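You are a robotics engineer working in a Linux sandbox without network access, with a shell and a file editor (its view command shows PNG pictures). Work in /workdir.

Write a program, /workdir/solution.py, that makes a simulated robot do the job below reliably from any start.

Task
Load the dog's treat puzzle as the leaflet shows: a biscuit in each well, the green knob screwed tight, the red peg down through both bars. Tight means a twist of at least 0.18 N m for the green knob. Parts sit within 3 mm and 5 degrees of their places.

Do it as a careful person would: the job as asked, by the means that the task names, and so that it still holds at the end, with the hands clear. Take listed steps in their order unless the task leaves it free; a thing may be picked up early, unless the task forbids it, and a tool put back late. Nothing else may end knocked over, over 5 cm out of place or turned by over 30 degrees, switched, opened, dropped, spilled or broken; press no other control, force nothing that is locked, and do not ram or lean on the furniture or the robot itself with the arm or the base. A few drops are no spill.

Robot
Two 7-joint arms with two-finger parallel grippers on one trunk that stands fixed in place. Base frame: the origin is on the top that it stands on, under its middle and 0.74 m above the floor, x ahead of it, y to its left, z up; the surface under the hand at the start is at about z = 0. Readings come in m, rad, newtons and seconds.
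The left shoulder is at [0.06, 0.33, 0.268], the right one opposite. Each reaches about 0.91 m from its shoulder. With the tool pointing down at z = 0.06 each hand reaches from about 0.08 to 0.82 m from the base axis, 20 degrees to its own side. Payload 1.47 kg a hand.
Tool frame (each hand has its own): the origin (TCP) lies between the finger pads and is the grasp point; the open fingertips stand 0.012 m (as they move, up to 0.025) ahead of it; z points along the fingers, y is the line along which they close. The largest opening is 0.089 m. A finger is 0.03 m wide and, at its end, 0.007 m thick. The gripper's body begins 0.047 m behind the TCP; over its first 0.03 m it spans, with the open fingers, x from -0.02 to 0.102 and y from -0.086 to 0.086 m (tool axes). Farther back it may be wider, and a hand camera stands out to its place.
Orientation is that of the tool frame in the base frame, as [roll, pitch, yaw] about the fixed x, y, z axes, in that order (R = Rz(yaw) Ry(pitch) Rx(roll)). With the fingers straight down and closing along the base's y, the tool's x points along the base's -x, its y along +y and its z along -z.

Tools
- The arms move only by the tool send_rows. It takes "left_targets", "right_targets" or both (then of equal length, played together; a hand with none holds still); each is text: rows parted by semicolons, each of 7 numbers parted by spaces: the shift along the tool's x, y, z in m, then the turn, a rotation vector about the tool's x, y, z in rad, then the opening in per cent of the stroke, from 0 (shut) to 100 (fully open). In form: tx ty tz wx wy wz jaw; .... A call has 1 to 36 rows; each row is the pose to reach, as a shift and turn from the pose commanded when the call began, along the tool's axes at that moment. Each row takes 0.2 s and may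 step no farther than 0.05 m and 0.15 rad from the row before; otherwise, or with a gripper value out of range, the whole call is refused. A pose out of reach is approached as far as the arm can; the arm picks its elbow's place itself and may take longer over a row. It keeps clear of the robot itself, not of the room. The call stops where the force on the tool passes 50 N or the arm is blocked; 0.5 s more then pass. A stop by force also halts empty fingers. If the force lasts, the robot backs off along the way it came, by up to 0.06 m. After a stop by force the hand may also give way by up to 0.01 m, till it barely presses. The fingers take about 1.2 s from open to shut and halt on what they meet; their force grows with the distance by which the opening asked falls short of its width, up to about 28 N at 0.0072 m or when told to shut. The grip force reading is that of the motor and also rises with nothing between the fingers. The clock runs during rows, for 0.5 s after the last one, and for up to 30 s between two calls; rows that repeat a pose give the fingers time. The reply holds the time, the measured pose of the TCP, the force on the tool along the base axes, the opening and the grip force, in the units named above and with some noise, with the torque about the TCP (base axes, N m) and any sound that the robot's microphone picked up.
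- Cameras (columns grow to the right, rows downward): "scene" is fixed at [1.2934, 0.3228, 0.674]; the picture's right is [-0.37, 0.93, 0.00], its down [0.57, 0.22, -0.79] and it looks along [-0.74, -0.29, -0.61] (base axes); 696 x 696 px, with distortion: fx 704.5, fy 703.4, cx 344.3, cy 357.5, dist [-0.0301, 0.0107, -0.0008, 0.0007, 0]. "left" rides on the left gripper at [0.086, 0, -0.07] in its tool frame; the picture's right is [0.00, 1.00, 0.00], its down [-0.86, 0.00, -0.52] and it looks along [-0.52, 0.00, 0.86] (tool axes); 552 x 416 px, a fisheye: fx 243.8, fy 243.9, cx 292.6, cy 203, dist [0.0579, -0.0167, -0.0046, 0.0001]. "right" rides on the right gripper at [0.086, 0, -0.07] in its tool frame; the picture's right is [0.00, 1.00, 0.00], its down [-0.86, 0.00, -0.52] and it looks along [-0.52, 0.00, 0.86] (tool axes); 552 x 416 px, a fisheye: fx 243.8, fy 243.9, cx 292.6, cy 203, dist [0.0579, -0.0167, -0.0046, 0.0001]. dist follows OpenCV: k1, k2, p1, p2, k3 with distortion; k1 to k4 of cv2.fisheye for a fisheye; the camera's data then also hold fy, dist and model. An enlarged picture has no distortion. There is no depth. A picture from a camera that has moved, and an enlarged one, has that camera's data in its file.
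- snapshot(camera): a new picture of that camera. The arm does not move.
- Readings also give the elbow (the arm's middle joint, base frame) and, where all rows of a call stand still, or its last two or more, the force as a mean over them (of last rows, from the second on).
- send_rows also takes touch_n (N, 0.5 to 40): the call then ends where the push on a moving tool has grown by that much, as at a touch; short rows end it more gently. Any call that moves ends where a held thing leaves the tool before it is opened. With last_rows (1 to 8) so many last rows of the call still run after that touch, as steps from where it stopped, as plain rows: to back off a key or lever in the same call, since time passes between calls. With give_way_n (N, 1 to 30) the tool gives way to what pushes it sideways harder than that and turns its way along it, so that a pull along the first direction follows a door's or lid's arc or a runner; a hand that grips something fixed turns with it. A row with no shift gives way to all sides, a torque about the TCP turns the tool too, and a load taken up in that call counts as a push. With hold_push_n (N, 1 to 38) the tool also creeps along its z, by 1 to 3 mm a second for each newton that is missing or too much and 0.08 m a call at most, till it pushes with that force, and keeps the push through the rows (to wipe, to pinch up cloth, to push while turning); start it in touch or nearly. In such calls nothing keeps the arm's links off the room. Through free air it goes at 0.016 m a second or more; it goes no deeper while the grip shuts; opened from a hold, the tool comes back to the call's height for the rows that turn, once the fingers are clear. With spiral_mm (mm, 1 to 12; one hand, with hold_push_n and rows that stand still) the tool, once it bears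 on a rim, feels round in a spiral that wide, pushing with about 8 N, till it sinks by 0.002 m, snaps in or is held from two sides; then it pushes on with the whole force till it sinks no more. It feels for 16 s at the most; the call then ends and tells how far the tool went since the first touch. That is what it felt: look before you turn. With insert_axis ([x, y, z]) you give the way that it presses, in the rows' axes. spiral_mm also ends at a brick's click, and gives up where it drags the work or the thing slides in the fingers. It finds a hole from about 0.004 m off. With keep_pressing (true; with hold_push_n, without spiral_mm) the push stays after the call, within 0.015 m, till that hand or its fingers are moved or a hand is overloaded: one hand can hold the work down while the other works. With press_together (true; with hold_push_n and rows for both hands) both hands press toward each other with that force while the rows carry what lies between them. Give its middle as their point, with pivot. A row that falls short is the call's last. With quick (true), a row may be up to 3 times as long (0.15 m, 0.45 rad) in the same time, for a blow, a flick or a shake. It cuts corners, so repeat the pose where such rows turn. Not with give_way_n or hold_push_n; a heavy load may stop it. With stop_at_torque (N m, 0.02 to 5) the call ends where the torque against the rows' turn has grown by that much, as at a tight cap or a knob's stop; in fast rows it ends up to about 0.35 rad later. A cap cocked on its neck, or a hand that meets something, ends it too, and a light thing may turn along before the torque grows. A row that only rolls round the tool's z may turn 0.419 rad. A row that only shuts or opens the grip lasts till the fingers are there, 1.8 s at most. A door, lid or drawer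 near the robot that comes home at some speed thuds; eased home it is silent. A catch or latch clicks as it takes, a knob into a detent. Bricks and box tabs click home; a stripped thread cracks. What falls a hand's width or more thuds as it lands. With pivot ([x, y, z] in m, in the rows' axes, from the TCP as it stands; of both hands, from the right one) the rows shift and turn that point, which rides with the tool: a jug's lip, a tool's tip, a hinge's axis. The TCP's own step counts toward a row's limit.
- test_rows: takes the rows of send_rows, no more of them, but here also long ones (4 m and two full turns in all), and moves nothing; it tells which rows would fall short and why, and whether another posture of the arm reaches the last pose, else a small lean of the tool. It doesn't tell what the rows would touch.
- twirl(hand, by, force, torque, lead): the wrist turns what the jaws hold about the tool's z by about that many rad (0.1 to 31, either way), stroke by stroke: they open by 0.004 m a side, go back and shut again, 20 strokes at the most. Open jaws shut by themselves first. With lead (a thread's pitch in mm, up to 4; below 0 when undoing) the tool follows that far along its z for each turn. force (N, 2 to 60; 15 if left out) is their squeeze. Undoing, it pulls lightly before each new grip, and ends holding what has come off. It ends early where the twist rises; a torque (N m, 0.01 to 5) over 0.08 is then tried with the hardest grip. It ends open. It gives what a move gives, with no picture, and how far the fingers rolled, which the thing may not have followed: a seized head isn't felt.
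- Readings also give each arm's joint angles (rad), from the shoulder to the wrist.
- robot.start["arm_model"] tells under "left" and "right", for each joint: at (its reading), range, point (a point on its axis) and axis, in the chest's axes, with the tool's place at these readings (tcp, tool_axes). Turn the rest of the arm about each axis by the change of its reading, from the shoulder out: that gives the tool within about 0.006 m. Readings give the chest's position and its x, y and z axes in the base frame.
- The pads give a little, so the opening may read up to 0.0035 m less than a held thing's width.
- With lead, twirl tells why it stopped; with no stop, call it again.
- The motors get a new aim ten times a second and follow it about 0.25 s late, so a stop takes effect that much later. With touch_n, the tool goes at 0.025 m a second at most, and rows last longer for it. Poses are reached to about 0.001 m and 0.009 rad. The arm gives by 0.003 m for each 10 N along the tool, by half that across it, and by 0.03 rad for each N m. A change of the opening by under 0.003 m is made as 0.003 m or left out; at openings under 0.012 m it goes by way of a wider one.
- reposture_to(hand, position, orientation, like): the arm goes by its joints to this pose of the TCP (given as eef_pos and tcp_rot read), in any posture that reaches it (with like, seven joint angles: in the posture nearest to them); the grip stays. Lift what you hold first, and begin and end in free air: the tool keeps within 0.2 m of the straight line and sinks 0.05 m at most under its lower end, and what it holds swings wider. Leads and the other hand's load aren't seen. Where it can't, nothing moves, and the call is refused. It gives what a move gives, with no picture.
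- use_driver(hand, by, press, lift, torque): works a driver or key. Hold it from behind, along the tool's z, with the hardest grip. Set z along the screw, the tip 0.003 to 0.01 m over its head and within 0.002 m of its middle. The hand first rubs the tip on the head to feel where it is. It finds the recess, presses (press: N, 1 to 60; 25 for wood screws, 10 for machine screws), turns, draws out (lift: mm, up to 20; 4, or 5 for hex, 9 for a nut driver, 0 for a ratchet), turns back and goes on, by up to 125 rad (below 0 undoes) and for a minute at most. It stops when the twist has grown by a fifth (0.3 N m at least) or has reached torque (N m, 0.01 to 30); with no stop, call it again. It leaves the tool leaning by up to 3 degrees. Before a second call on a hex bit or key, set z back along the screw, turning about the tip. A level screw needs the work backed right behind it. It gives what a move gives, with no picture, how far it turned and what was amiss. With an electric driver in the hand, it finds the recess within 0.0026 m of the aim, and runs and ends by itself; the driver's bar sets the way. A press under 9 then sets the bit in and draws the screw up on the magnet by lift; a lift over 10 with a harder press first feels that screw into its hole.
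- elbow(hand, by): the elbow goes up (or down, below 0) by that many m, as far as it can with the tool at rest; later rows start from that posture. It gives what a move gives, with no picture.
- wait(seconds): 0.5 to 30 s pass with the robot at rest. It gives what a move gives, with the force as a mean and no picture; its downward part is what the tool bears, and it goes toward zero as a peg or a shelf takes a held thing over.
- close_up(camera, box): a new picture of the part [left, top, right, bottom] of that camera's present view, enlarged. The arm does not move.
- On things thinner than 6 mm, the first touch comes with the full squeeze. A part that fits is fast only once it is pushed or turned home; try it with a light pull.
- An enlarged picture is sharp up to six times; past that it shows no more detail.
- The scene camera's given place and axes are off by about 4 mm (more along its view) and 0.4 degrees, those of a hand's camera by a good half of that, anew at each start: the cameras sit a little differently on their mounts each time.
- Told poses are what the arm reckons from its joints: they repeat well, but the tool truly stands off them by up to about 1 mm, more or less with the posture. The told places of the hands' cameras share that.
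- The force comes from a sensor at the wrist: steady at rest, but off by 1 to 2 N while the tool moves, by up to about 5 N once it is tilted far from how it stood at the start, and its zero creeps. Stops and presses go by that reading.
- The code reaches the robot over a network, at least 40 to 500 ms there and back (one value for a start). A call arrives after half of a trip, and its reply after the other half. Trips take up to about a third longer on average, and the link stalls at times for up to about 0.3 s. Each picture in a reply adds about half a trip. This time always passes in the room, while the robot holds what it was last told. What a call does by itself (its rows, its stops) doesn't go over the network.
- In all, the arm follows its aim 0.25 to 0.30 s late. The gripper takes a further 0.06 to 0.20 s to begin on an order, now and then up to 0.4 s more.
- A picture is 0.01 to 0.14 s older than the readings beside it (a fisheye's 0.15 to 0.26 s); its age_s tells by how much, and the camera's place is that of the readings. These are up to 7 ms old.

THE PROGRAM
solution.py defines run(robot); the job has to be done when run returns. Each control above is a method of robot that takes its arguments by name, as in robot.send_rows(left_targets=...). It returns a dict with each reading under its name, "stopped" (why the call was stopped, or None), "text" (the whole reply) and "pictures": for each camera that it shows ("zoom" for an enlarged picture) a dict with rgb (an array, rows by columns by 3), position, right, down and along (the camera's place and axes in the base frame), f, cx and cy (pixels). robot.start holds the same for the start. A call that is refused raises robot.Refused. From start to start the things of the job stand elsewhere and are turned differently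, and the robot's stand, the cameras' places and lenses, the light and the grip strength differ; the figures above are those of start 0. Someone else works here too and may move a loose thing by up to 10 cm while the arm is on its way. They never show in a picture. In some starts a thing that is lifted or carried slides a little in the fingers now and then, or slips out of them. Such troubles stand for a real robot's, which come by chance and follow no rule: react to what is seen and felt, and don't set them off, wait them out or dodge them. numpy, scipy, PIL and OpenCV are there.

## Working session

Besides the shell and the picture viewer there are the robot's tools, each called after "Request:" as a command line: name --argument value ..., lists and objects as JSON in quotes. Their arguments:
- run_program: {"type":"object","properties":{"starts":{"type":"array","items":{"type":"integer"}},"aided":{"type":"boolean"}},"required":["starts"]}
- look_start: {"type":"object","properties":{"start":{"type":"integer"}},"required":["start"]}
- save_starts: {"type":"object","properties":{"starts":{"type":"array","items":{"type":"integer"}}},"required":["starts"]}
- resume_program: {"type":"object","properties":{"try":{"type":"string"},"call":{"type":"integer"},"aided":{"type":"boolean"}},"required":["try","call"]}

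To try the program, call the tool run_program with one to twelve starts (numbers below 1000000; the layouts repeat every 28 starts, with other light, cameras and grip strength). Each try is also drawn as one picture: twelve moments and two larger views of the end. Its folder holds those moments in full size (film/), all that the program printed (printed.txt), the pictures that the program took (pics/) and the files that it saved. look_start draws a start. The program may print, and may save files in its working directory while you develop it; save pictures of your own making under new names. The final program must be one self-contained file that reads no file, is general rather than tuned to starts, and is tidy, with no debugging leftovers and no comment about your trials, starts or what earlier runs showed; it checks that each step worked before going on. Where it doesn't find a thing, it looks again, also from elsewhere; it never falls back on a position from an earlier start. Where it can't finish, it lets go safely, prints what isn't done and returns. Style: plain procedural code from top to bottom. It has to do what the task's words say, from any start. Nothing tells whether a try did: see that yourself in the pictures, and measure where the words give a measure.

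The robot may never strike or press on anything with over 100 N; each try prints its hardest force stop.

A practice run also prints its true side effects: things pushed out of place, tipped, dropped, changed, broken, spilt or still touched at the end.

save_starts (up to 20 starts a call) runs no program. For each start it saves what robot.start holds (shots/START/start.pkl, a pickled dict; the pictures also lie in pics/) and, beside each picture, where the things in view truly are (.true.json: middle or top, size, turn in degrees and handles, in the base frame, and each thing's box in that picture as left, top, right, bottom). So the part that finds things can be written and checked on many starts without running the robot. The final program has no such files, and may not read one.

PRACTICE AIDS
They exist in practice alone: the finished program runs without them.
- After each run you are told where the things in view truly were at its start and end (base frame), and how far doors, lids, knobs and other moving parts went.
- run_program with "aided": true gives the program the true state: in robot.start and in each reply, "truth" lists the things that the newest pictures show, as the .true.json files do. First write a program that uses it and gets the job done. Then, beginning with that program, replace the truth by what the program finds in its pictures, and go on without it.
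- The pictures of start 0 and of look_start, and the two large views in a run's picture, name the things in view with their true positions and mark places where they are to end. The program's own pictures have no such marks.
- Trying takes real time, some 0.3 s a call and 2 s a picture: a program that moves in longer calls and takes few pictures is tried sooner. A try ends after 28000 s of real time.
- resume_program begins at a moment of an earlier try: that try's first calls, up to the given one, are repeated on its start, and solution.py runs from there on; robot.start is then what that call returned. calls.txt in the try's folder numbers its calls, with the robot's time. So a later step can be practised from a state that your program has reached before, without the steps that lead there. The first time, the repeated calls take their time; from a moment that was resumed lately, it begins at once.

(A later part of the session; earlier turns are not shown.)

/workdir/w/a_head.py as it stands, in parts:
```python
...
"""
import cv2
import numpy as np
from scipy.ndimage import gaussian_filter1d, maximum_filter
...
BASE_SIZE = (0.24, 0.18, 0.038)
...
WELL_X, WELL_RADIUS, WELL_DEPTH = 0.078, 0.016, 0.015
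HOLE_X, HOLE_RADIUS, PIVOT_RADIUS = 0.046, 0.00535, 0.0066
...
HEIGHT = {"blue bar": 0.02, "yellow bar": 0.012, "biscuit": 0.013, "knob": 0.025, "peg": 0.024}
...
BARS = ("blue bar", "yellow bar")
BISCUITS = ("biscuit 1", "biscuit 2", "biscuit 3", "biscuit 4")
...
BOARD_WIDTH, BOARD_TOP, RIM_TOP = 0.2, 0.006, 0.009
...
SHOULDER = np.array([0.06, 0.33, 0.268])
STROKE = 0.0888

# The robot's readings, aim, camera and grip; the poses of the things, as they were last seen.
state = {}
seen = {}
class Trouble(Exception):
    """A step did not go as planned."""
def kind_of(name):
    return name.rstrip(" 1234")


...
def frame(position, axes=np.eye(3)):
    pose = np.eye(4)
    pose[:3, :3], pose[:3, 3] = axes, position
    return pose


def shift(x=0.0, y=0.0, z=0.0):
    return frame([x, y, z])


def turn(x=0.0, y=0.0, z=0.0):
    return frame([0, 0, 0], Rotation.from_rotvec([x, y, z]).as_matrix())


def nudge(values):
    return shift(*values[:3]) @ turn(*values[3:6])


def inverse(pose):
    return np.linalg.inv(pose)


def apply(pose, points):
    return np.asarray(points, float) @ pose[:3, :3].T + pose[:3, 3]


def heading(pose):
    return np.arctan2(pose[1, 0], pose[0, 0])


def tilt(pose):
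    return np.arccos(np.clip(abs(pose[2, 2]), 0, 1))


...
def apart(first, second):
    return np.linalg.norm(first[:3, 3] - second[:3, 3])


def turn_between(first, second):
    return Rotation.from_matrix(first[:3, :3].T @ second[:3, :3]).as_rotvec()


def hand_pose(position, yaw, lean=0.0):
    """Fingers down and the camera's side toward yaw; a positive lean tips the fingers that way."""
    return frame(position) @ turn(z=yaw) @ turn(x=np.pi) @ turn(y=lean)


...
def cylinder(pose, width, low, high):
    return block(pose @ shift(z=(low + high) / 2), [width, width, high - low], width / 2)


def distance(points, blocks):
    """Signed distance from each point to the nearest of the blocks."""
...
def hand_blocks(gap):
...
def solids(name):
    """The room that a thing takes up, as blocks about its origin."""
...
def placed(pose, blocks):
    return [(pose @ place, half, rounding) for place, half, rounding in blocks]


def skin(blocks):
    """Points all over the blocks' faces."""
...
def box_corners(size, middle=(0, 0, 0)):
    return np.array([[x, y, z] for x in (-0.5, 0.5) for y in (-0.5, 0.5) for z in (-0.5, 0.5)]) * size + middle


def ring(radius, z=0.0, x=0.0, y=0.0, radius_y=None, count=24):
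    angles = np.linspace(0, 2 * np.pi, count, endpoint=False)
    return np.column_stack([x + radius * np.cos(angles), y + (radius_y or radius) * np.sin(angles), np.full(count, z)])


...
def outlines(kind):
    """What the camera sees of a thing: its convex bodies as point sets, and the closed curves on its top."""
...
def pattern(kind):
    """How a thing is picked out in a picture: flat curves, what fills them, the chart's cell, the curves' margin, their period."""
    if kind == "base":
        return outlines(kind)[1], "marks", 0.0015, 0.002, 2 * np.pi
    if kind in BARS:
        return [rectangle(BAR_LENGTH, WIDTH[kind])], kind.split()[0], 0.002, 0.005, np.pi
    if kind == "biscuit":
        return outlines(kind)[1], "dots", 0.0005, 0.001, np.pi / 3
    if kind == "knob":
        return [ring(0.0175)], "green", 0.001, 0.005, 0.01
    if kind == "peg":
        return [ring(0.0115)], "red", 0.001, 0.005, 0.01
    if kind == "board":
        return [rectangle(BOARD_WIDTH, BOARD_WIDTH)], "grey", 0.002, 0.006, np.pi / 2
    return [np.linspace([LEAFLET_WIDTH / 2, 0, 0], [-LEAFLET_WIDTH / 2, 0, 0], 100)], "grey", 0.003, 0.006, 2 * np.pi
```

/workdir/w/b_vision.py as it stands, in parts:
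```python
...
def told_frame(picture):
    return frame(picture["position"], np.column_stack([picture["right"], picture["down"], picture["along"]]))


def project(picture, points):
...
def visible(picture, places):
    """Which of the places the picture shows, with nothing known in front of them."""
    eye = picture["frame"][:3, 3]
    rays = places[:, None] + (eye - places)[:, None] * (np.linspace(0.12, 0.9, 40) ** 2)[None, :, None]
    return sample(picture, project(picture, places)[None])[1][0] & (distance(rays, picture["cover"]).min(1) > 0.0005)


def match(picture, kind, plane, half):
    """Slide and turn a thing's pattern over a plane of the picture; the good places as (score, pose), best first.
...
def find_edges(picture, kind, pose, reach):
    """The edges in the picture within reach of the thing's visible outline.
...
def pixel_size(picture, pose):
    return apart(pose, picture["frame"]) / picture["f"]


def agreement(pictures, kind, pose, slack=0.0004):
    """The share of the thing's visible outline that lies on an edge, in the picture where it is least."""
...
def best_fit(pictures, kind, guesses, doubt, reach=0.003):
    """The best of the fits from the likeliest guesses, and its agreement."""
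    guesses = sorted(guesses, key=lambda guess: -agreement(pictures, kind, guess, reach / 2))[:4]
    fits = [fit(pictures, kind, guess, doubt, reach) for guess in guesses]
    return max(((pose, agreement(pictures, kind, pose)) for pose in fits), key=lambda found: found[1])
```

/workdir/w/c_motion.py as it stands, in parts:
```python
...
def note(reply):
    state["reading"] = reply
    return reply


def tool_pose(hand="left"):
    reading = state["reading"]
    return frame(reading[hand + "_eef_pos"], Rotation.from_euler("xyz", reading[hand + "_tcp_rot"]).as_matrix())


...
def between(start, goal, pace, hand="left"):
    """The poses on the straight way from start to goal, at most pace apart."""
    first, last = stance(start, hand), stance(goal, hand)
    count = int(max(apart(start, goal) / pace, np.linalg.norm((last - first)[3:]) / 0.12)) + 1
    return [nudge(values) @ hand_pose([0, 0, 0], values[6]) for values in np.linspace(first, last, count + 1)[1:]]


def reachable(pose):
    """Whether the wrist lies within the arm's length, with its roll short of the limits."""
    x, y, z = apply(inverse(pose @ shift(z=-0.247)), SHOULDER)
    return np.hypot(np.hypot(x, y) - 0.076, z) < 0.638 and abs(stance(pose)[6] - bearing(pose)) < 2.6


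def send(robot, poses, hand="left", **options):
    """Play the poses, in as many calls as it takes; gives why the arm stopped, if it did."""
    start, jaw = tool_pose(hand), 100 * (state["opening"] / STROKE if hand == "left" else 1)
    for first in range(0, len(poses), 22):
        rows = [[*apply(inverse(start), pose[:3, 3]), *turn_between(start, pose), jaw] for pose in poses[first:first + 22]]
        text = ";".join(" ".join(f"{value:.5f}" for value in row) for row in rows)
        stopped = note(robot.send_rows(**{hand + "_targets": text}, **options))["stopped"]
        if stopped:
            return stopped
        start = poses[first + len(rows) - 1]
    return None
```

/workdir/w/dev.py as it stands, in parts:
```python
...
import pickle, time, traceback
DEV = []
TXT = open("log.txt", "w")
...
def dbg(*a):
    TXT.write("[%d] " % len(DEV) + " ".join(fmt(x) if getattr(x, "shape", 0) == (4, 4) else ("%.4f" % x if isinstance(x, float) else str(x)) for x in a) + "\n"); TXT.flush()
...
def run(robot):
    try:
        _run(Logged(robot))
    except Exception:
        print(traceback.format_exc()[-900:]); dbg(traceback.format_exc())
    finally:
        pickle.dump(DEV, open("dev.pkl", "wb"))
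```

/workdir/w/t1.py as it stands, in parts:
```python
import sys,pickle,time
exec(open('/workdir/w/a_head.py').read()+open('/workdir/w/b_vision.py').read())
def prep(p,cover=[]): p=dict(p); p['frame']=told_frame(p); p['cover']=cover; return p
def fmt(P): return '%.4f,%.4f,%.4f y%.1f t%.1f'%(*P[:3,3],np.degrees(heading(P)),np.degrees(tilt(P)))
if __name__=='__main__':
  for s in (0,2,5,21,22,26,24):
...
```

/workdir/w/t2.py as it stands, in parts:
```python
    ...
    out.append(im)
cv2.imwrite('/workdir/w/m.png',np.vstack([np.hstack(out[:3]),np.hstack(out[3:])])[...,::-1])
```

```bash
cd /workdir && python3 - <<'E'
s=open('/workdir/w/a_head.py').read()
s=s.replace('"marks", 0.0015, 0.002, 2 * np.pi','"marks", 0.002, 0.003, 2 * np.pi')
s=s.replace('import cv2\n','from functools import lru_cache\n\nimport cv2\n')
s=s.replace('STROKE = 0.0888\n','STROKE = 0.0888\nHOVER = 0.045\n')
open('/workdir/w/a_head.py','w').write(s)
s=open('/workdir/w/c_motion.py').read()
a=s.index('def send(')
s=s[:a]+'''def obstacles(*ignored):
    blocks = [cylinder(np.eye(4), 0.11, 0, 0.9), cylinder(shift(*SHOULDER[:2]), 0.15, 0, 0.3)]
    for name, pose in seen.items():
        if name not in (*ignored, state["held"]):
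            blocks += placed(pose, solids(name))
    return blocks


@lru_cache(None)
def hand_skin(opening):
    return skin(hand_blocks(opening))


def room(pose, opening, *ignored):
    """How near the hand and its load would come to the other things."""
    points = hand_skin(round(opening, 3))
    if state["held"] and state["held"] not in ignored:
        points = np.vstack([points, skin(placed(state["grip"], solids(state["held"])))])
    return distance(apply(pose, points), obstacles(*ignored)).min()


def roomiest(choices, least, *ignored):
    """Of choices that begin (penalty, hand pose, opening), the reachable one with the most room less its penalty."""
    best, best_score, ample = None, -1.0, 0.006
    for choice in sorted(choices, key=lambda choice: choice[0]):
        penalty, pose, opening = choice[:3]
        if ample - penalty > best_score and reachable(pose) and reachable(shift(z=HOVER) @ pose):
            free = min(room(pose, opening, *ignored), ample)
            if free > least and free - penalty > best_score:
                best, best_score = choice, free - penalty
    return best


def play(robot, start, poses, opening, hand="left", **options):
    """Send the poses as rows, in as many calls as it takes; gives why the arm stopped, if it did."""
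    for first in range(0, len(poses), 24):
        part = poses[first:first + 24]
        rows = [[*apply(inverse(start), pose[:3, 3]), *turn_between(start, pose), 100 * opening / STROKE] for pose in part]
        text = ";".join(" ".join(f"{value:.5f}" for value in row) for row in rows)
        stopped = note(robot.send_rows(**{hand + "_targets": text}, **options))["stopped"]
        if stopped:
            return stopped
        start = part[-1]
    return None


def move(robot, *corners, pace=0.04, rest=1, **options):
    """Move the left hand through the corners; tells whether a touch ended the move.

    The joints have some slack, so only half of the error that is left is taken as an error of the aim.
    """
    corners = [state["aim"], *corners]
    poses = [pose for start, goal in zip(corners, corners[1:]) for pose in between(start, goal, pace)]
    stopped = play(robot, corners[0], poses + corners[-1:] * rest, state["opening"], **options)
    state["aim"] = now = tool_pose()
    if stopped and "as was asked" not in stopped:
        raise Trouble("the arm stopped: " + stopped)
    error = np.r_[apply(inverse(now), corners[-1][:3, 3]), turn_between(now, corners[-1])]
    if not stopped and np.abs(error[:3]).max() < 0.002 and np.abs(error[3:]).max() < 0.02:
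        state["aim"] = now @ nudge(error / 2)
    return bool(stopped)


def arrived(goal):
    return apart(tool_pose(), goal) < 0.003 and np.linalg.norm(turn_between(tool_pose(), goal)) < 0.03


def travel(robot, goal):
    """Go to the goal at the lowest height that is clear."""
    for _ in range(3):
        for height in (0, 0.13, 0.17, 0.22, 0.28, 0.36):
            start, end = (shift(z=max(height - pose[2, 3], 0)) @ pose for pose in (state["aim"], goal))
            if all(room(pose, state["opening"]) > 0.012 for pose in between(start, end, 0.015)[:-1]):
                break
        move(robot, *[corner for corner in (start, end) if min(apart(corner, state["aim"]), apart(corner, goal)) > 0], goal)
        if arrived(goal):
            return
    raise Trouble("the arm does not reach its goal")


def settle(robot, goal):
    """Bring the hand's load as near to its place at the goal as the joints allow."""
    for _ in range(4):
        move(robot, goal)
        if np.linalg.norm((tool_pose() @ state["grip"] - goal @ state["grip"])[:2, 3]) < 0.0004:
            return


def lower(robot, goal, pace=0.004, force=4):
    """Go down to the goal, or until something is touched; gives how far above the goal the hand has ended."""
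    move(robot, goal, pace=pace, rest=0, touch_n=force)
    return tool_pose()[2, 3] - goal[2, 3]


def rise(robot, height=HOVER):
    move(robot, shift(z=height) @ state["aim"], pace=0.015)


def set_jaws(robot, opening):
    state["opening"] = opening
    move(robot, state["aim"], rest=1)
    return state["reading"]["left_finger_gap"]


def park_right_arm(robot):
    start = tool_pose("right")
    corners = [start, shift(z=0.4 - start[2, 3]) @ start, hand_pose([0.2, -0.4, 0.42], np.pi), hand_pose([0.12, -0.58, 0.42], np.pi - 0.8)]
    poses = [pose for first, last in zip(corners, corners[1:]) for pose in between(first, last, 0.045, "right")]
    play(robot, start, poses, STROKE, "right")
    if apart(tool_pose("right"), corners[-1]) > 0.08:
        raise Trouble("the right arm does not get out of the way")


'''
open('/workdir/w/c_motion.py','w').write(s)
E
cat > w/d_look.py <<'E'
# ---------------------------------------------------------------- looking

def prepared(picture, name):
    """The picture with its camera's true pose and with what may hide the named thing in it."""
    cover = obstacles(name) + placed(tool_pose(), hand_blocks(state["reading"]["left_finger_gap"]))
    if state["held"] not in (None, name):
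        cover += placed(tool_pose() @ state["grip"], solids(state["held"]))
    return {**picture, "frame": told_frame(picture) @ state["correction"], "cover": cover}


def look(robot, name, places):
    """An enlarged picture of the places from the hand camera."""
    lens = {**state["lens"], "frame": tool_pose() @ state["mount"] @ state["correction"]}
    pixels, size = project(lens, places), np.array(lens["rgb"].shape[1::-1])
    low = np.clip(pixels.min(0), 0, size - 40).astype(int)
    high = np.clip(pixels.max(0), low + 40, size).astype(int)
    picture = prepared(robot.close_up(camera="left", box=[*low.tolist(), *high.tolist()])["pictures"]["zoom"], name)
    dbg("look", name, "f", picture["f"]); PICS.append((len(DEV), name, picture))
    return picture


def surroundings(name, pose, margin):
    """Points round a thing that take in the margin."""
    corners = np.vstack(outlines(kind_of(name))[0])
    return apply(pose, box_corners(np.ptp(corners, axis=0) + [2 * margin, 2 * margin, 0], (corners.min(0) + corners.max(0)) / 2))


def viewpoints(name, target, span, yaw=0.0, sides=(0.0,)):
    """Hand poses, side by side and near that yaw, from which the camera sees the target at that distance."""
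    gaze = np.array([-0.28, 0, 0.96])
    choices = [(lean, more) for lean in (0, 0.3, 0.55, 0.8) for more in (0, 0.6, -0.6, 1.2, -1.2, 1.8, -1.8, 2.5, -2.5)]
    for lean, more in sorted(choices, key=lambda choice: choice[0] + abs(choice[1])):
        middle = hand_pose(target, yaw + more, lean) @ frame(-state["mount"][:3, 3] - span * gaze)
        poses = [middle @ shift(y=side) for side in sides]
        rays = [np.linspace(target, (pose @ state["mount"])[:3, 3], 20)[5:] for pose in poses]
        if all(reachable(pose) and room(pose, state["opening"]) > 0.02 for pose in poses) and distance(np.array(rays), obstacles(name)).min() > 0:
            return sorted(poses, key=lambda pose: apart(pose, state["aim"]))
    raise Trouble(f"there is no place to see the {name} from")


def find_leaflet(robot):
    """Find the leaflet, which stands beside the work, from above its top edge."""
    for x in (0.55, 0.42, 0.62):
        travel(robot, hand_pose([x, 0.12, 0.33], -np.pi / 2, 0.45))
        picture = prepared(robot.snapshot(camera="left")["pictures"]["left"], "leaflet")
        guesses = [pose @ shift(x=along) for _, pose in match(picture, "leaflet", shift(0.6, -0.1), 0.22)[:3] for along in (-0.03, 0, 0.03)]
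        if guesses:
            pose, share = best_fit([picture], "leaflet", guesses, [0.03, 0.01, 0, 0, 0, 0.05], 0.02)
            dbg("leaflet", pose @ shift(y=-0.0965), share); PICS.append((len(DEV), "leaflet", picture))
            if share > 0.5:
                seen["leaflet"] = pose
                return


def usual_height(kind):
    return {"base": BASE_SIZE[2], "board": RIM_TOP, "biscuit": 0.016, "knob": 0.025, "peg": 0.025}.get(kind, 0.028)


def scan(picture, spot):
    """Note the things in a picture of the table that are not yet known."""
    for name in ("base", "board", *BARS, "knob", "peg"):
        if name in seen or name == state["held"]:
            continue
        for score, pose in match(picture, name, shift(*spot, usual_height(name)), 0.2)[:2]:
            dbg("scan", name, score, pose)
            if name == "board":
                pose, share = best_fit([picture], name, [pose @ turn(z=k * np.pi / 2) for k in range(4)], [0.01, 0.01, 0, 0, 0, 0.05], 0.006)
                score = min(score, agreement([picture], name, pose, 0.001))
                dbg("board", score, share, pose)
            if score > 0.55:
                remember(name, pose)
                break
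    wells = [seen[owner] @ shift(x=side * WELL_X) for owner, side in state["filled"] if owner in seen]
    for score, pose in match(picture, "biscuit", shift(*spot, usual_height("biscuit")), 0.2):
        taken = wells + [seen[name] for name in BISCUITS if name in seen]
        free = [name for name in BISCUITS[len(state["filled"]):] if name not in seen and name != state["held"]]
        if score > 0.42 and free and all(np.linalg.norm((pose - other)[:2, 3]) > 0.022 for other in taken):
            seen[free[0]] = pose
            dbg("scan", free[0], score, pose)


def search(robot, *names):
    """Look over the table until the named things are found; the second time round from other sides."""
    for yaw, offset in ((0.0, 0.0), (-1.0, 0.05), (1.0, -0.05)):
        spots = [np.array(spot) + offset for spot in
                 ((0.25, 0.15), (0.27, 0.0), (0.25, -0.15), (0.56, -0.01), (0.56, 0.2), (0.84, 0.0), (0.8, 0.2))]
        while spots:
            if all(name in seen for name in names):
                return
            spots.sort(key=lambda spot: np.linalg.norm(spot - state["aim"][:2, 3]))
            spot = spots.pop(0)
            travel(robot, viewpoints("table", [*spot, 0.02], 0.34, yaw)[0])
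            scan(look(robot, "table", ring(0.18, 0.02, *spot)), spot)
    if not all(name in seen for name in names):
        raise Trouble("cannot find the " + ", ".join(name for name in names if name not in seen))


def seat(name):
    """Where a part belongs, in the frame of the puzzle's base."""
    stack = HEIGHT["blue bar"] + HEIGHT["yellow bar"]
    return {"blue bar": shift(z=HEIGHT["blue bar"]), "yellow bar": shift(z=stack), "knob": shift(z=stack + HEIGHT["knob"]),
            "peg": shift(HOLE_X, 0, stack + HEIGHT["peg"] / 2)}[name]


def remember(name, pose):
    """Note a thing's pose; what is mounted on the base goes with it."""
    seen[name] = pose
    if name == "base":
        seen.update({part: pose @ seat(part) for part in state["mounted"]})


def crossing(pictures, places):
    """The point nearest to the rays from each picture's camera through its place."""
    rays = [place[:3, 3] - picture["frame"][:3, 3] for picture, place in zip(pictures, places)]
    across = [np.eye(3) - np.outer(ray, ray) / (ray @ ray) for ray in rays]
    return np.linalg.solve(sum(across), sum(plane @ place[:3, 3] for plane, place in zip(across, places)))


def measure(pictures, name):
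    """A thing's pose from two pictures of it, and how well it fits them."""
    kind, last = kind_of(name), seen[name]
    found = [match(picture, kind, frame(last[:3, 3]), 0.035 if kind == "biscuit" else 0.06) for picture in pictures]
    dbg("measure", name, [["%.2f" % f[0] for f in places[:3]] for places in found])
    if not all(found):
        return last, 0.0
    places = [min((pose for score, pose in each if score > 0.7 * each[0][0]), key=lambda pose: apart(pose, last)) for each in found]
    guess = frame(crossing(pictures, places), places[0][:3, :3])
    if kind == "base":
        return best_fit(pictures, kind, [shift(z=BASE_SIZE[2] - last[2, 3]) @ places[0]], [0.005, 0.005, 0, 0, 0, 0.05], 0.004)
    if kind in BARS:
        guesses = [guess @ turn(z=end) @ turn(y=slope) for end in (0, np.pi) for slope in (0, -0.1, 0.1)]
        pose, _ = best_fit(pictures, kind, guesses, [0.01, 0.01, 0.01, 0.1, 0.1, 0.1], 0.008)
        return best_fit(pictures, kind, [pose, pose @ turn(z=np.pi)], [0.002, 0.002, 0.002, 0.05, 0.02, 0.02], 0.002)
    if kind == "biscuit":
        return best_fit(pictures, kind, [guess], [0.002, 0.002, 0.002, 0.02, 0.02, 0.1], 0.001)
    if kind == "knob":
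        return best_fit(pictures, kind, [guess @ shift(z=0.01)], [0.003, 0.003, 0.005, 0.01, 0.01, 0], 0.004)
    if guess[2, 3] > 0.035:
        return best_fit(pictures, kind, [guess], [0.003, 0.003, 0.003, 0.02, 0.02, 0])
    guesses = [guess @ turn(z=yaw) @ turn(y=1.45) for yaw in np.arange(0, 2 * np.pi, 0.1)]
    return best_fit(pictures, kind, guesses, [0.003, 0.003, 0.003, 0.1, 0.1, 0], 0.004)


def locate(robot, name):
    """Find a thing's pose from close by, searching the table for it if it is not where it was."""
    span, margin = (0.28, 0.03) if name in ("base", *BARS) else (0.18, 0.05 if name == "peg" else 0.03)
    for yaw in (0.0, 0.8, -0.8, 0.0):
        search(robot, name)
        pictures = []
        for pose in viewpoints(name, seen[name][:3, 3], span, yaw, (-0.2 * span, 0.2 * span)):
            travel(robot, pose)
            pictures.append(look(robot, name, surroundings(name, seen[name], margin)))
        pose, share = measure(pictures, name)
        dbg("locate", name, pose, share); FITS.append((len(DEV), name, pose))
        if share > 0.45:
            remember(name, pose)
            return
        del seen[name]
    raise Trouble(f"cannot make out the {name}")


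def still_there(robot, name, places):
    """Check, from where the hand is, that a thing lies as it was last seen, and refine its pose."""
    kind, last = kind_of(name), seen[name]
    picture = look(robot, name, places)
    doubt = [0.002, 0.002, 0, 0, 0, 0.02] if name in ("base", *BARS) else [0.001, 0.001, 0.0002, 0, 0, 0]
    if tilt(last) > 1:
        doubt = [0.0002, 0.001, 0.001, 0.02, 0, 0]
    pose, share = best_fit([picture], kind, [last], doubt, 0.001 if kind == "biscuit" else 0.003)
    dbg("still", name, pose, share, "moved", apart(pose, last)); FITS.append((len(DEV), name, pose))
    if share > 0.45 and apart(pose, last) < 0.004:
        remember(name, pose)
        return True
    return False


def calibrate(robot):
    """Find how the camera truly sits on the hand, from three views of the base."""
    marks = np.vstack(outlines("base")[1])[::6]
    doubt = np.array([0.003, 0.003, 0.004, 0.006, 0.006, 0.006, 0.05, 0.05, 0.0002, 0.001, 0.001, 0.2])
    for _ in range(3):
        search(robot, "base")
        views = []
        for yaw in (-1.0, 1.2, 0.1):
            travel(robot, viewpoints("base", seen["base"][:3, 3], 0.25, yaw)[0])
            picture = look(robot, "base", surroundings("base", seen["base"], 0.01))
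            guesses = [pose for _, pose in match(picture, "base", seen["base"], 0.04)[:1]]
            pose, share = best_fit([picture], "base", guesses or [seen["base"]], [0.01, 0.01, 0.01, 0.02, 0.02, 0.05], 0.005)
            dbg("calib view", pose, share); FITS.append((len(DEV), "base", pose))
            if share > 0.45:
                views.append((picture, project(picture, apply(pose, marks))))
        level = shift(*seen["base"][:2, 3], BASE_SIZE[2]) @ turn(z=heading(seen["base"]))

        def errors(values):
            correction, base = nudge(values[:6] * doubt[:6]), level @ nudge(values[6:] * doubt[6:])
            off = [project({**picture, "frame": picture["frame"] @ correction}, apply(base, marks)) - pixels for picture, pixels in views]
            return np.r_[np.ravel(off), values]

        result = least_squares(errors, np.zeros(12))
        dbg("calib", np.round(result.x * doubt, 4), "rms", np.sqrt(np.mean(result.fun[:-12] ** 2)), np.abs(result.fun[:-12]).max())
        if len(views) == 3 and np.sqrt(np.mean(result.fun[:-12] ** 2)) < 1.5:
            state["correction"] = state["correction"] @ nudge(result.x[:6] * doubt[:6])
            remember("base", shift(z=-result.x[8] * doubt[8]) @ level @ shift(*result.x[6:9] * doubt[6:9]) @ turn(z=result.x[11] * doubt[11]))
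            return
        del seen["base"]
    raise Trouble("the views of the base do not agree")


E
cat > w/x2.py <<'E'
def run(robot):
    note(robot.start)
    lens = robot.start["pictures"]["left"]
    seen.clear()
    state.update(aim=tool_pose(), opening=STROKE, held=None, grip=np.eye(4), filled=[], mounted=[],
                 lens=lens, mount=inverse(tool_pose()) @ told_frame(lens), correction=np.eye(4))
    park_right_arm(robot)
    move(robot, shift(z=0.34 - state["aim"][2, 3]) @ state["aim"], rest=0)
    find_leaflet(robot)
    calibrate(robot)
    search(robot, "board", "knob", "peg", *BARS, *BISCUITS)
    for name in (*BISCUITS, "knob", "peg", *BARS):
        locate(robot, name)
E
python3 - <<'E'
s=open('/workdir/w/dev.py').read()
s=s.replace("DEV = []","DEV = []; PICS = []; FITS = []")
s=s.replace('pickle.dump(DEV, open("dev.pkl", "wb"))','pickle.dump(dict(calls=DEV, pics=[(n, name, {**p, "rgb": cv2.imencode(".png", p["rgb"])[1]}) for n, name, p in PICS], fits=FITS, truth=robot.start.get("truth")), open("dev.pkl", "wb"))')
open('/workdir/w/dev.py','w').write(s)
E
cat w/a_head.py w/b_vision.py w/c_motion.py w/d_look.py w/x2.py w/dev.py > solution.py; python3 -m pyflakes solution.py 2>/dev/null | head
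```

```text
(no output)
```

Request:
run_program --starts '[26,14]' --aided true

```text
start 26: the program ran to its end; ended at 97 s after 68 calls; force stops 0; side effects: none; picture: runs/011_start26/film.png
truly, at the start (base frame, m): treat puzzle base middle [0.57, 0.02, 0.042], turned 180.0 degrees; blue bar middle [0.821, 0.079, 0.024], turned -25.0 degrees; yellow bar middle [0.855, -0.025, 0.02], turned -180.0 degrees; dog biscuit middle [0.317, -0.209, 0.007], turned -80.0 degrees; dog biscuit middle [0.31, 0.08, 0.013], turned -180.0 degrees; dog biscuit middle [0.154, -0.089, 0.007], turned 68.0 degrees; dog biscuit middle [0.37, 0.02, 0.013], turned -180.0 degrees; red peg middle [0.273, -0.06, 0.016], turned -31.0 degrees; green knob middle [0.345, -0.04, 0.019], turned -180.0 degrees; biscuit board middle [0.31, 0.02, 0.014], turned -180.0 degrees; treat puzzle leaflet middle [0.565, -0.259, 0.133], turned 178.0 degrees; coffee maker water tank middle [0.552, -0.49, 0.277], turned 90.0 degrees; capsule coffee maker cord middle [0.44, -0.543, 0.189]; coffee maker power button middle [0.625, -0.52, 0.372], slid to -0.0 (shut 0.0, open 0.003)
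truly, at the end (base frame, m): treat puzzle base middle [0.57, 0.02, 0.042], turned 180.0 degrees; blue bar middle [0.821, 0.079, 0.024], turned -25.0 degrees; yellow bar middle [0.855, -0.025, 0.02], turned -180.0 degrees; dog biscuit middle [0.317, -0.209, 0.007], turned -80.0 degrees; dog biscuit middle [0.31, 0.08, 0.013], turned -180.0 degrees; dog biscuit middle [0.154, -0.089, 0.007], turned 68.0 degrees; dog biscuit middle [0.37, 0.02, 0.013], turned -180.0 degrees; red peg middle [0.273, -0.06, 0.016], turned -31.0 degrees; green knob middle [0.345, -0.04, 0.019], turned -180.0 degrees; bar board middle [0.855, 0.02, 0.007], turned -180.0 degrees; treat puzzle leaflet middle [0.565, -0.259, 0.133], turned 178.0 degrees; capsule coffee maker cord middle [0.44, -0.543, 0.189]; capsule coffee maker middle [0.65, -0.49, 0.285], turned 90.0 degrees; coffee maker brew button middle [0.625, -0.46, 0.372], slid to -0.0 (shut 0.0, open 0.003)
truly, parts that move: coffee maker power button slides from 0 (shut) to 3 (open) mm: -0 at the start, -0 to -0 on the way, -0 at the end; coffee maker brew button slides from 0 (shut) to 3 (open) mm: -0 at the start, -0 to -0 on the way, -0 at the end

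start 14: the program ran to its end; ended at 91 s after 54 calls; force stops 0; side effects: none; picture: runs/011_start14/film.png
truly, at the start (base frame, m): treat puzzle base middle [0.57, 0.02, 0.042], turned 180.0 degrees; blue bar middle [0.855, 0.065, 0.024], turned 180.0 degrees; yellow bar middle [0.814, -0.069, 0.018], turned 14.0 degrees; dog biscuit middle [0.173, 0.217, 0.007], turned -54.0 degrees; dog biscuit middle [0.661, 0.147, 0.007], turned 81.0 degrees; dog biscuit middle [0.286, -0.206, 0.007], turned 23.0 degrees; dog biscuit middle [0.37, 0.02, 0.013], turned 180.0 degrees; red peg middle [0.287, 0.014, 0.014], turned -180.0 degrees; green knob middle [0.345, -0.04, 0.019], turned 180.0 degrees; biscuit board middle [0.31, 0.02, 0.014], turned 180.0 degrees; treat puzzle leaflet middle [0.582, -0.248, 0.133], turned 177.0 degrees; coffee maker water tank middle [0.552, -0.49, 0.277], turned 90.0 degrees; capsule coffee maker socket switch middle [0.398, -0.554, 0.309], turned to 9.0 degrees (shut -9.0, open 9.0); coffee maker brew button middle [0.625, -0.46, 0.372], slid to -0.0 (shut 0.0, open 0.003); capsule coffee maker cord middle [0.44, -0.543, 0.189]; capsule coffee maker plug middle [0.406, -0.58, 0.275], turned 90.0 degrees
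truly, at the end (base frame, m): treat puzzle base middle [0.57, 0.02, 0.042], turned 180.0 degrees; blue bar middle [0.855, 0.065, 0.024], turned 180.0 degrees; yellow bar middle [0.814, -0.069, 0.018], turned 14.0 degrees; dog biscuit middle [0.173, 0.217, 0.007], turned -54.0 degrees; dog biscuit middle [0.661, 0.147, 0.007], turned 81.0 degrees; dog biscuit middle [0.286, -0.206, 0.007], turned 23.0 degrees; dog biscuit middle [0.37, 0.02, 0.013], turned 180.0 degrees; red peg middle [0.287, 0.014, 0.014], turned -180.0 degrees; green knob middle [0.345, -0.04, 0.019], turned 180.0 degrees; capsule coffee maker socket switch middle [0.398, -0.554, 0.309], turned to 9.0 degrees (shut -9.0, open 9.0); capsule coffee maker plug middle [0.406, -0.58, 0.275], turned 90.0 degrees; biscuit board middle [0.31, 0.02, 0.014], turned 180.0 degrees; capsule coffee maker cord middle [0.44, -0.543, 0.189]; treat puzzle leaflet middle [0.582, -0.248, 0.133], turned 177.0 degrees
truly, parts that move: capsule coffee maker socket switch turns from -9 (shut) to 9 (open) degrees: 9 at the start, 9 to 9 on the way, 9 at the end; coffee maker brew button slides from 0 (shut) to 3 (open) mm: -0 at the start, -0 to -0 on the way, -0 at the end
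Traceback (most recent call last):
  File "solution.py", line 804, in run
    _run(Logged(robot))
    ~~~~^^^^^^^^^^^^^^^
  File "solution.py", line 777, in run
    search(robot, "board", "knob", "peg", *BARS, *BISCUITS)
    ~~~~~~^^^^^^^^^^^^^^^^^^^^^^^^^^^^^^^^^^^^^^^^^^^^^^^^^
  File "solution.py", line 653, in search
    raise Trouble("cannot find the " + ", ".join(name for name in names if name not in seen))
<run_path>.Trouble: cannot find the biscuit 4
```

```bash
cd /workdir && cat > w/ov.py <<'E'
"""overlay: python3 w/ov.py rundir [name-filter] [first call] [last call] [scale]"""
import sys,pickle
exec(open('/workdir/w/a_head.py').read()+open('/workdir/w/b_vision.py').read())
def load(run):
    D=pickle.load(open(f'/workdir/runs/{run}/dev.pkl','rb'))
    D['pics']=[(n,name,{**p,'rgb':cv2.imdecode(p['rgb'],1)}) for n,name,p in D['pics']]
    return D
def draw(p,name,pose):
    im=np.ascontiguousarray(p['rgb'].copy())
    if pose is not None:
        pts,nrm,pix,st=find_edges(p,kind_of(name),pose,0.001)
        for u in project(p,apply(pose,pts)): cv2.circle(im,(int(u[0]*16),int(u[1]*16)),12,(255,0,255),-1,cv2.LINE_AA,4)
    return im
if __name__=='__main__':
    D=load(sys.argv[1]); flt=sys.argv[2].split(',') if len(sys.argv)>2 else ['']; lo=int(sys.argv[3]) if len(sys.argv)>3 else 0; hi=int(sys.argv[4]) if len(sys.argv)>4 else 1e9; sc=float(sys.argv[5]) if len(sys.argv)>5 else 0.7
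    out=[]
    for n,name,p in D['pics']:
        if any(f in name for f in flt) and lo<=n<=hi:
            F=[f for f in D['fits'] if f[1]==name and n<=f[0]<=n+2]
            im=draw(p,name,F[0][2] if F else None); im=cv2.copyMakeBorder(im,0,552-im.shape[0],0,0,0)
            cv2.putText(im,f'{n} {name}',(5,22),0,0.8,(255,255,255),2); out.append(cv2.resize(im,None,fx=sc,fy=sc,interpolation=cv2.INTER_AREA))
    cols=min(len(out),int(1660/(552*sc)))
    while len(out)%cols: out.append(out[0]*0)
    cv2.imwrite('/workdir/w/m.png',np.vstack([np.hstack(out[i:i+cols]) for i in range(0,len(out),cols)])[...,::-1])
E
grep -v "send_rows\|look " runs/011_start26/log.txt; echo; grep -v "send_rows\|look " runs/011_start14/log.txt | head -30; python3 w/ov.py 011_start26 biscuit,knob,peg,bar 0 999 0.6
```

```text
[4] leaflet 0.5631,-0.2595,0.0000 y-1.8 t0.0 0.7879
[6] scan base 0.7609 0.5682,0.0202,0.0380 y-180.0 t0.0
[8] calib view 0.5674,0.0215,0.0336 y-179.8 t0.1 1.0000
[10] calib view 0.5691,0.0175,0.0331 y-179.7 t0.2 1.0000
[12] calib view 0.5663,0.0180,0.0335 y-179.8 t0.2 1.0000
[12] calib [-0.0025  0.0022 -0.005   0.0071  0.0047  0.0036 -0.0008  0.0004 -0.
  0.0002  0.      0.0027] rms 0.6177 1.2850
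[18] scan board 0.3500 0.8286,0.0946,0.0090 y-0.2 t0.0
[18] board 0.3500 0.6076 0.8293,0.0956,0.0090 y90.1 t0.0
[18] scan board 0.3473 0.8806,0.0966,0.0090 y2.6 t0.0
[18] board 0.3473 0.6014 0.8807,0.0940,0.0090 y90.8 t0.0
[18] scan blue bar 0.8241 0.8215,0.0775,0.0280 y-25.8 t0.0
[20] scan board 0.6769 0.8806,0.0186,0.0090 y-0.2 t0.0
[20] board 0.6769 0.7099 0.8797,0.0195,0.0090 y90.1 t0.0
[20] scan yellow bar 0.9024 0.8535,-0.0245,0.0280 y-1.4 t0.0
[22] scan knob 0.9393 0.3435,-0.0405,0.0250 y-0.3 t0.0
[22] scan peg 0.8512 0.2615,-0.0775,0.0250 y-0.3 t0.0
[22] scan biscuit 1 0.4953 0.3679,0.0194,0.0160 y-30.0 t0.0
[24] scan biscuit 2 0.5417 0.3159,-0.2101,0.0160 y7.8 t0.0
[26] scan biscuit 3 0.5706 0.3089,0.0789,0.0160 y-30.0 t0.0
[30] scan biscuit 4 0.4713 0.1534,-0.0901,0.0160 y-22.4 t0.0
[34] measure biscuit 1 [['0.84'], ['0.54']]
[34] locate biscuit 1 0.3682,0.0202,0.0198 y-30.4 t1.3 0.8521
[38] measure biscuit 2 [['0.68'], []]
[38] locate biscuit 2 0.3159,-0.2101,0.0160 y7.8 t0.0 0.0000
[40] scan biscuit 2 0.5469 0.3144,-0.2086,0.0160 y7.8 t0.0
[44] measure biscuit 2 [['0.66'], ['0.32']]
[44] locate biscuit 2 0.3143,-0.2090,0.0129 y10.4 t2.3 0.6056
[48] measure biscuit 3 [['0.58'], ['0.83']]
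[48] locate biscuit 3 0.3082,0.0802,0.0195 y-30.4 t1.2 0.8310
[52] measure biscuit 4 [['0.76'], ['0.56']]
[52] locate biscuit 4 0.1518,-0.0879,0.0123 y-21.9 t0.9 0.8028
[56] measure knob [['0.71'], ['0.95']]
[56] locate knob 0.3435,-0.0402,0.0292 y-0.3 t0.8 0.6389
[60] measure peg [['0.86'], ['0.91']]
[60] locate peg 0.2599,-0.0775,0.0172 y-125.3 t83.8 0.5148
[64] measure blue bar [['0.88'], ['0.90']]
[64] locate blue bar 0.8199,0.0792,0.0325 y154.8 t4.0 0.6888
[68] measure yellow bar [['0.91'], ['0.90']]
[68] locate yellow bar 0.8534,-0.0250,0.0278 y179.9 t2.0 0.9500

[4] leaflet 0.5893,-0.2531,-0.0000 y-2.4 t0.0 0.8837
[6] scan base 0.7440 0.5682,0.0162,0.0380 y-180.0 t0.0
[6] scan biscuit 1 0.5268 0.6609,0.1454,0.0160 y-7.3 t0.0
[8] calib view 0.5692,0.0184,0.0403 y-179.9 t0.4 1.0000
[10] calib view 0.5702,0.0190,0.0399 y-180.0 t0.2 1.0000
[12] calib view 0.5701,0.0185,0.0402 y-179.8 t0.2 1.0000
[12] calib [ 0.0003 -0.0013  0.0019 -0.0017 -0.0029 -0.0019 -0.0014 -0.0028  0.
 -0.     -0.0001  0.0018] rms 0.1353 0.3967
[18] scan board 0.3421 0.8266,0.0786,0.0090 y8.2 t0.0
[18] board 0.3421 0.5803 0.8264,0.0786,0.0090 y98.7 t0.0
[18] scan board 0.3240 0.8746,0.0866,0.0090 y8.2 t0.0
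[18] board 0.3240 0.5446 0.8750,0.0840,0.0090 y6.5 t0.0
[18] scan blue bar 0.7565 0.8575,0.0635,0.0280 y-1.4 t0.0
[20] scan board 0.5414 0.8786,0.0186,0.0090 y-0.2 t0.0
[20] board 0.5414 0.7537 0.8789,0.0191,0.0090 y0.2 t0.0
[20] scan board 0.4283 0.8306,0.0186,0.0090 y-0.2 t0.0
[20] board 0.4283 0.8215 0.8293,0.0189,0.0090 y-0.0 t0.0
[20] scan yellow bar 0.8986 0.8135,-0.0685,0.0280 y13.9 t0.0
[22] scan board 0.9323 0.3086,0.0206,0.0090 y-0.2 t0.0
[22] board 0.8125 0.8333 0.3090,0.0200,0.0090 y-179.9 t0.0
[22] scan knob 0.9392 0.3445,-0.0395,0.0250 y-0.3 t0.0
[22] scan peg 0.9066 0.2875,0.0345,0.0250 y-0.3 t0.0
[22] scan biscuit 2 0.4483 0.3694,0.0204,0.0160 y-30.0 t0.0
[24] scan biscuit 3 0.4418 0.2864,-0.2066,0.0160 y-7.3 t0.0
[54] Traceback (most recent call last):
  File "solution.py", line 804, in run
    _run(Logged(robot))
    ~~~~^^^^^^^^^^^^^^^
  File "solution.py", line 777, in run
    search(robot, "board", "knob", "peg", *BARS, *BISCUITS)
```

View /workdir/w/m.png

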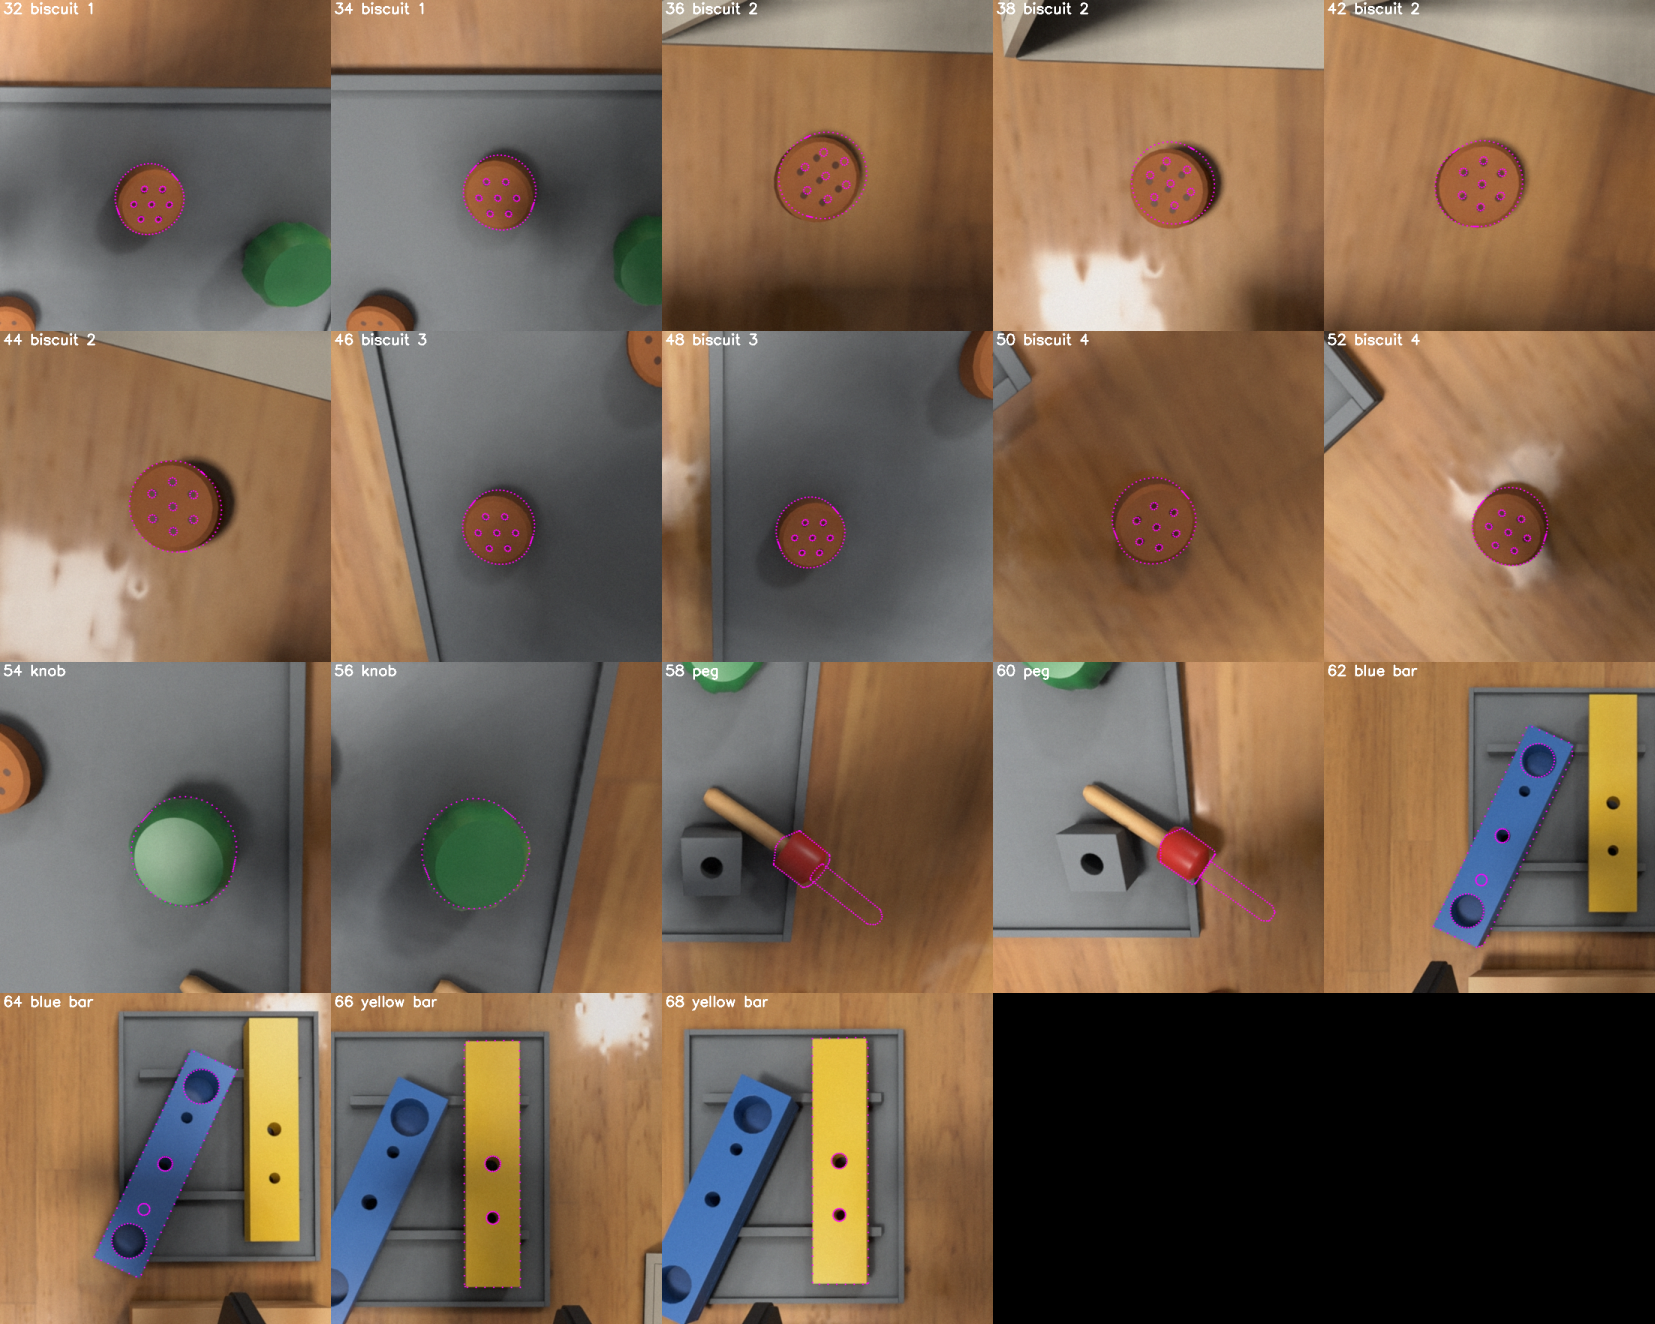

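```bash
cd /workdir && cat > w/t3.py <<'E'
exec(open('/workdir/w/ov.py').read().split("if __name__")[0])
def fmt(P): return '%.4f,%.4f,%.4f y%.1f t%.1f'%(*P[:3,3],np.degrees(heading(P)),np.degrees(tilt(P)))
D=load('011_start14'); out=[]
c=np.array([[0.173,0.217,0.013]])
for n,name,p in D['pics']:
    u=project(p,c)[0]
    if name=='table' and 0<u[0]<552 and 0<u[1]<552:
        m=match(p,'biscuit',shift(*c[0]),0.02)
        print(n,u.round(),visible(p,c),[round(x[0],2) for x in m],p['f'],p['position'].round(3))
        out.append(p['rgb'])
cv2.imwrite('/workdir/w/m.png',np.hstack(out[:3])[...,::-1])
D=load('011_start26')
for name,ns in(('peg',(58,60)),('blue bar',(62,64))):
    P=[p for n,_,p in D['pics'] if n in ns]; pose=[f[2] for f in D['fits'] if f[1]==name][0]
    for q in (pose, pose@(turn(z=np.pi) if name!='peg' else turn(x=np.pi))):
        for p in P:
            e=find_edges(p,name,q,0.001); print(name,len(e[0]),'%.2f'%agreement([p],name,q),np.percentile(e[3],[10,25,50,75,90]).round(2), 'px %.2fmm'%(pixel_size(p,q)*1e3))
E
python3 w/t3.py
```

```text
22 [ 57. 459.] [ True] [] 385.3 [ 0.365 -0.     0.346]
26 [205. 441.] [ True] [] 380.8 [0.344 0.15  0.345]
28 [375. 447.] [ True] [] 387.3 [0.351 0.12  0.346]
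30 [304. 551.] [ True] [] 385.3 [ 0.372 -0.03   0.346]
50 [161. 250.] [ True] [] 385.9 [0.252 0.18  0.346]
peg 144 0.51 [0.08 0.11 0.18 0.48 0.75] px 0.31mm
peg 144 0.62 [0.07 0.11 0.25 1.14 1.61] px 0.31mm
peg 144 0.60 [0.17 0.26 0.44 0.67 0.85] px 0.31mm
peg 144 0.48 [0.25 0.38 0.72 1.23 1.46] px 0.31mm
blue bar 192 0.69 [0.11 0.38 1.12 1.69 2.39] px 0.60mm
blue bar 192 0.84 [0.16 1.03 1.44 2.06 2.41] px 0.58mm
blue bar 192 0.70 [0.36 0.71 1.28 1.85 2.46] px 0.60mm
blue bar 192 0.90 [0.92 1.2  1.72 2.23 2.53] px 0.58mm
```

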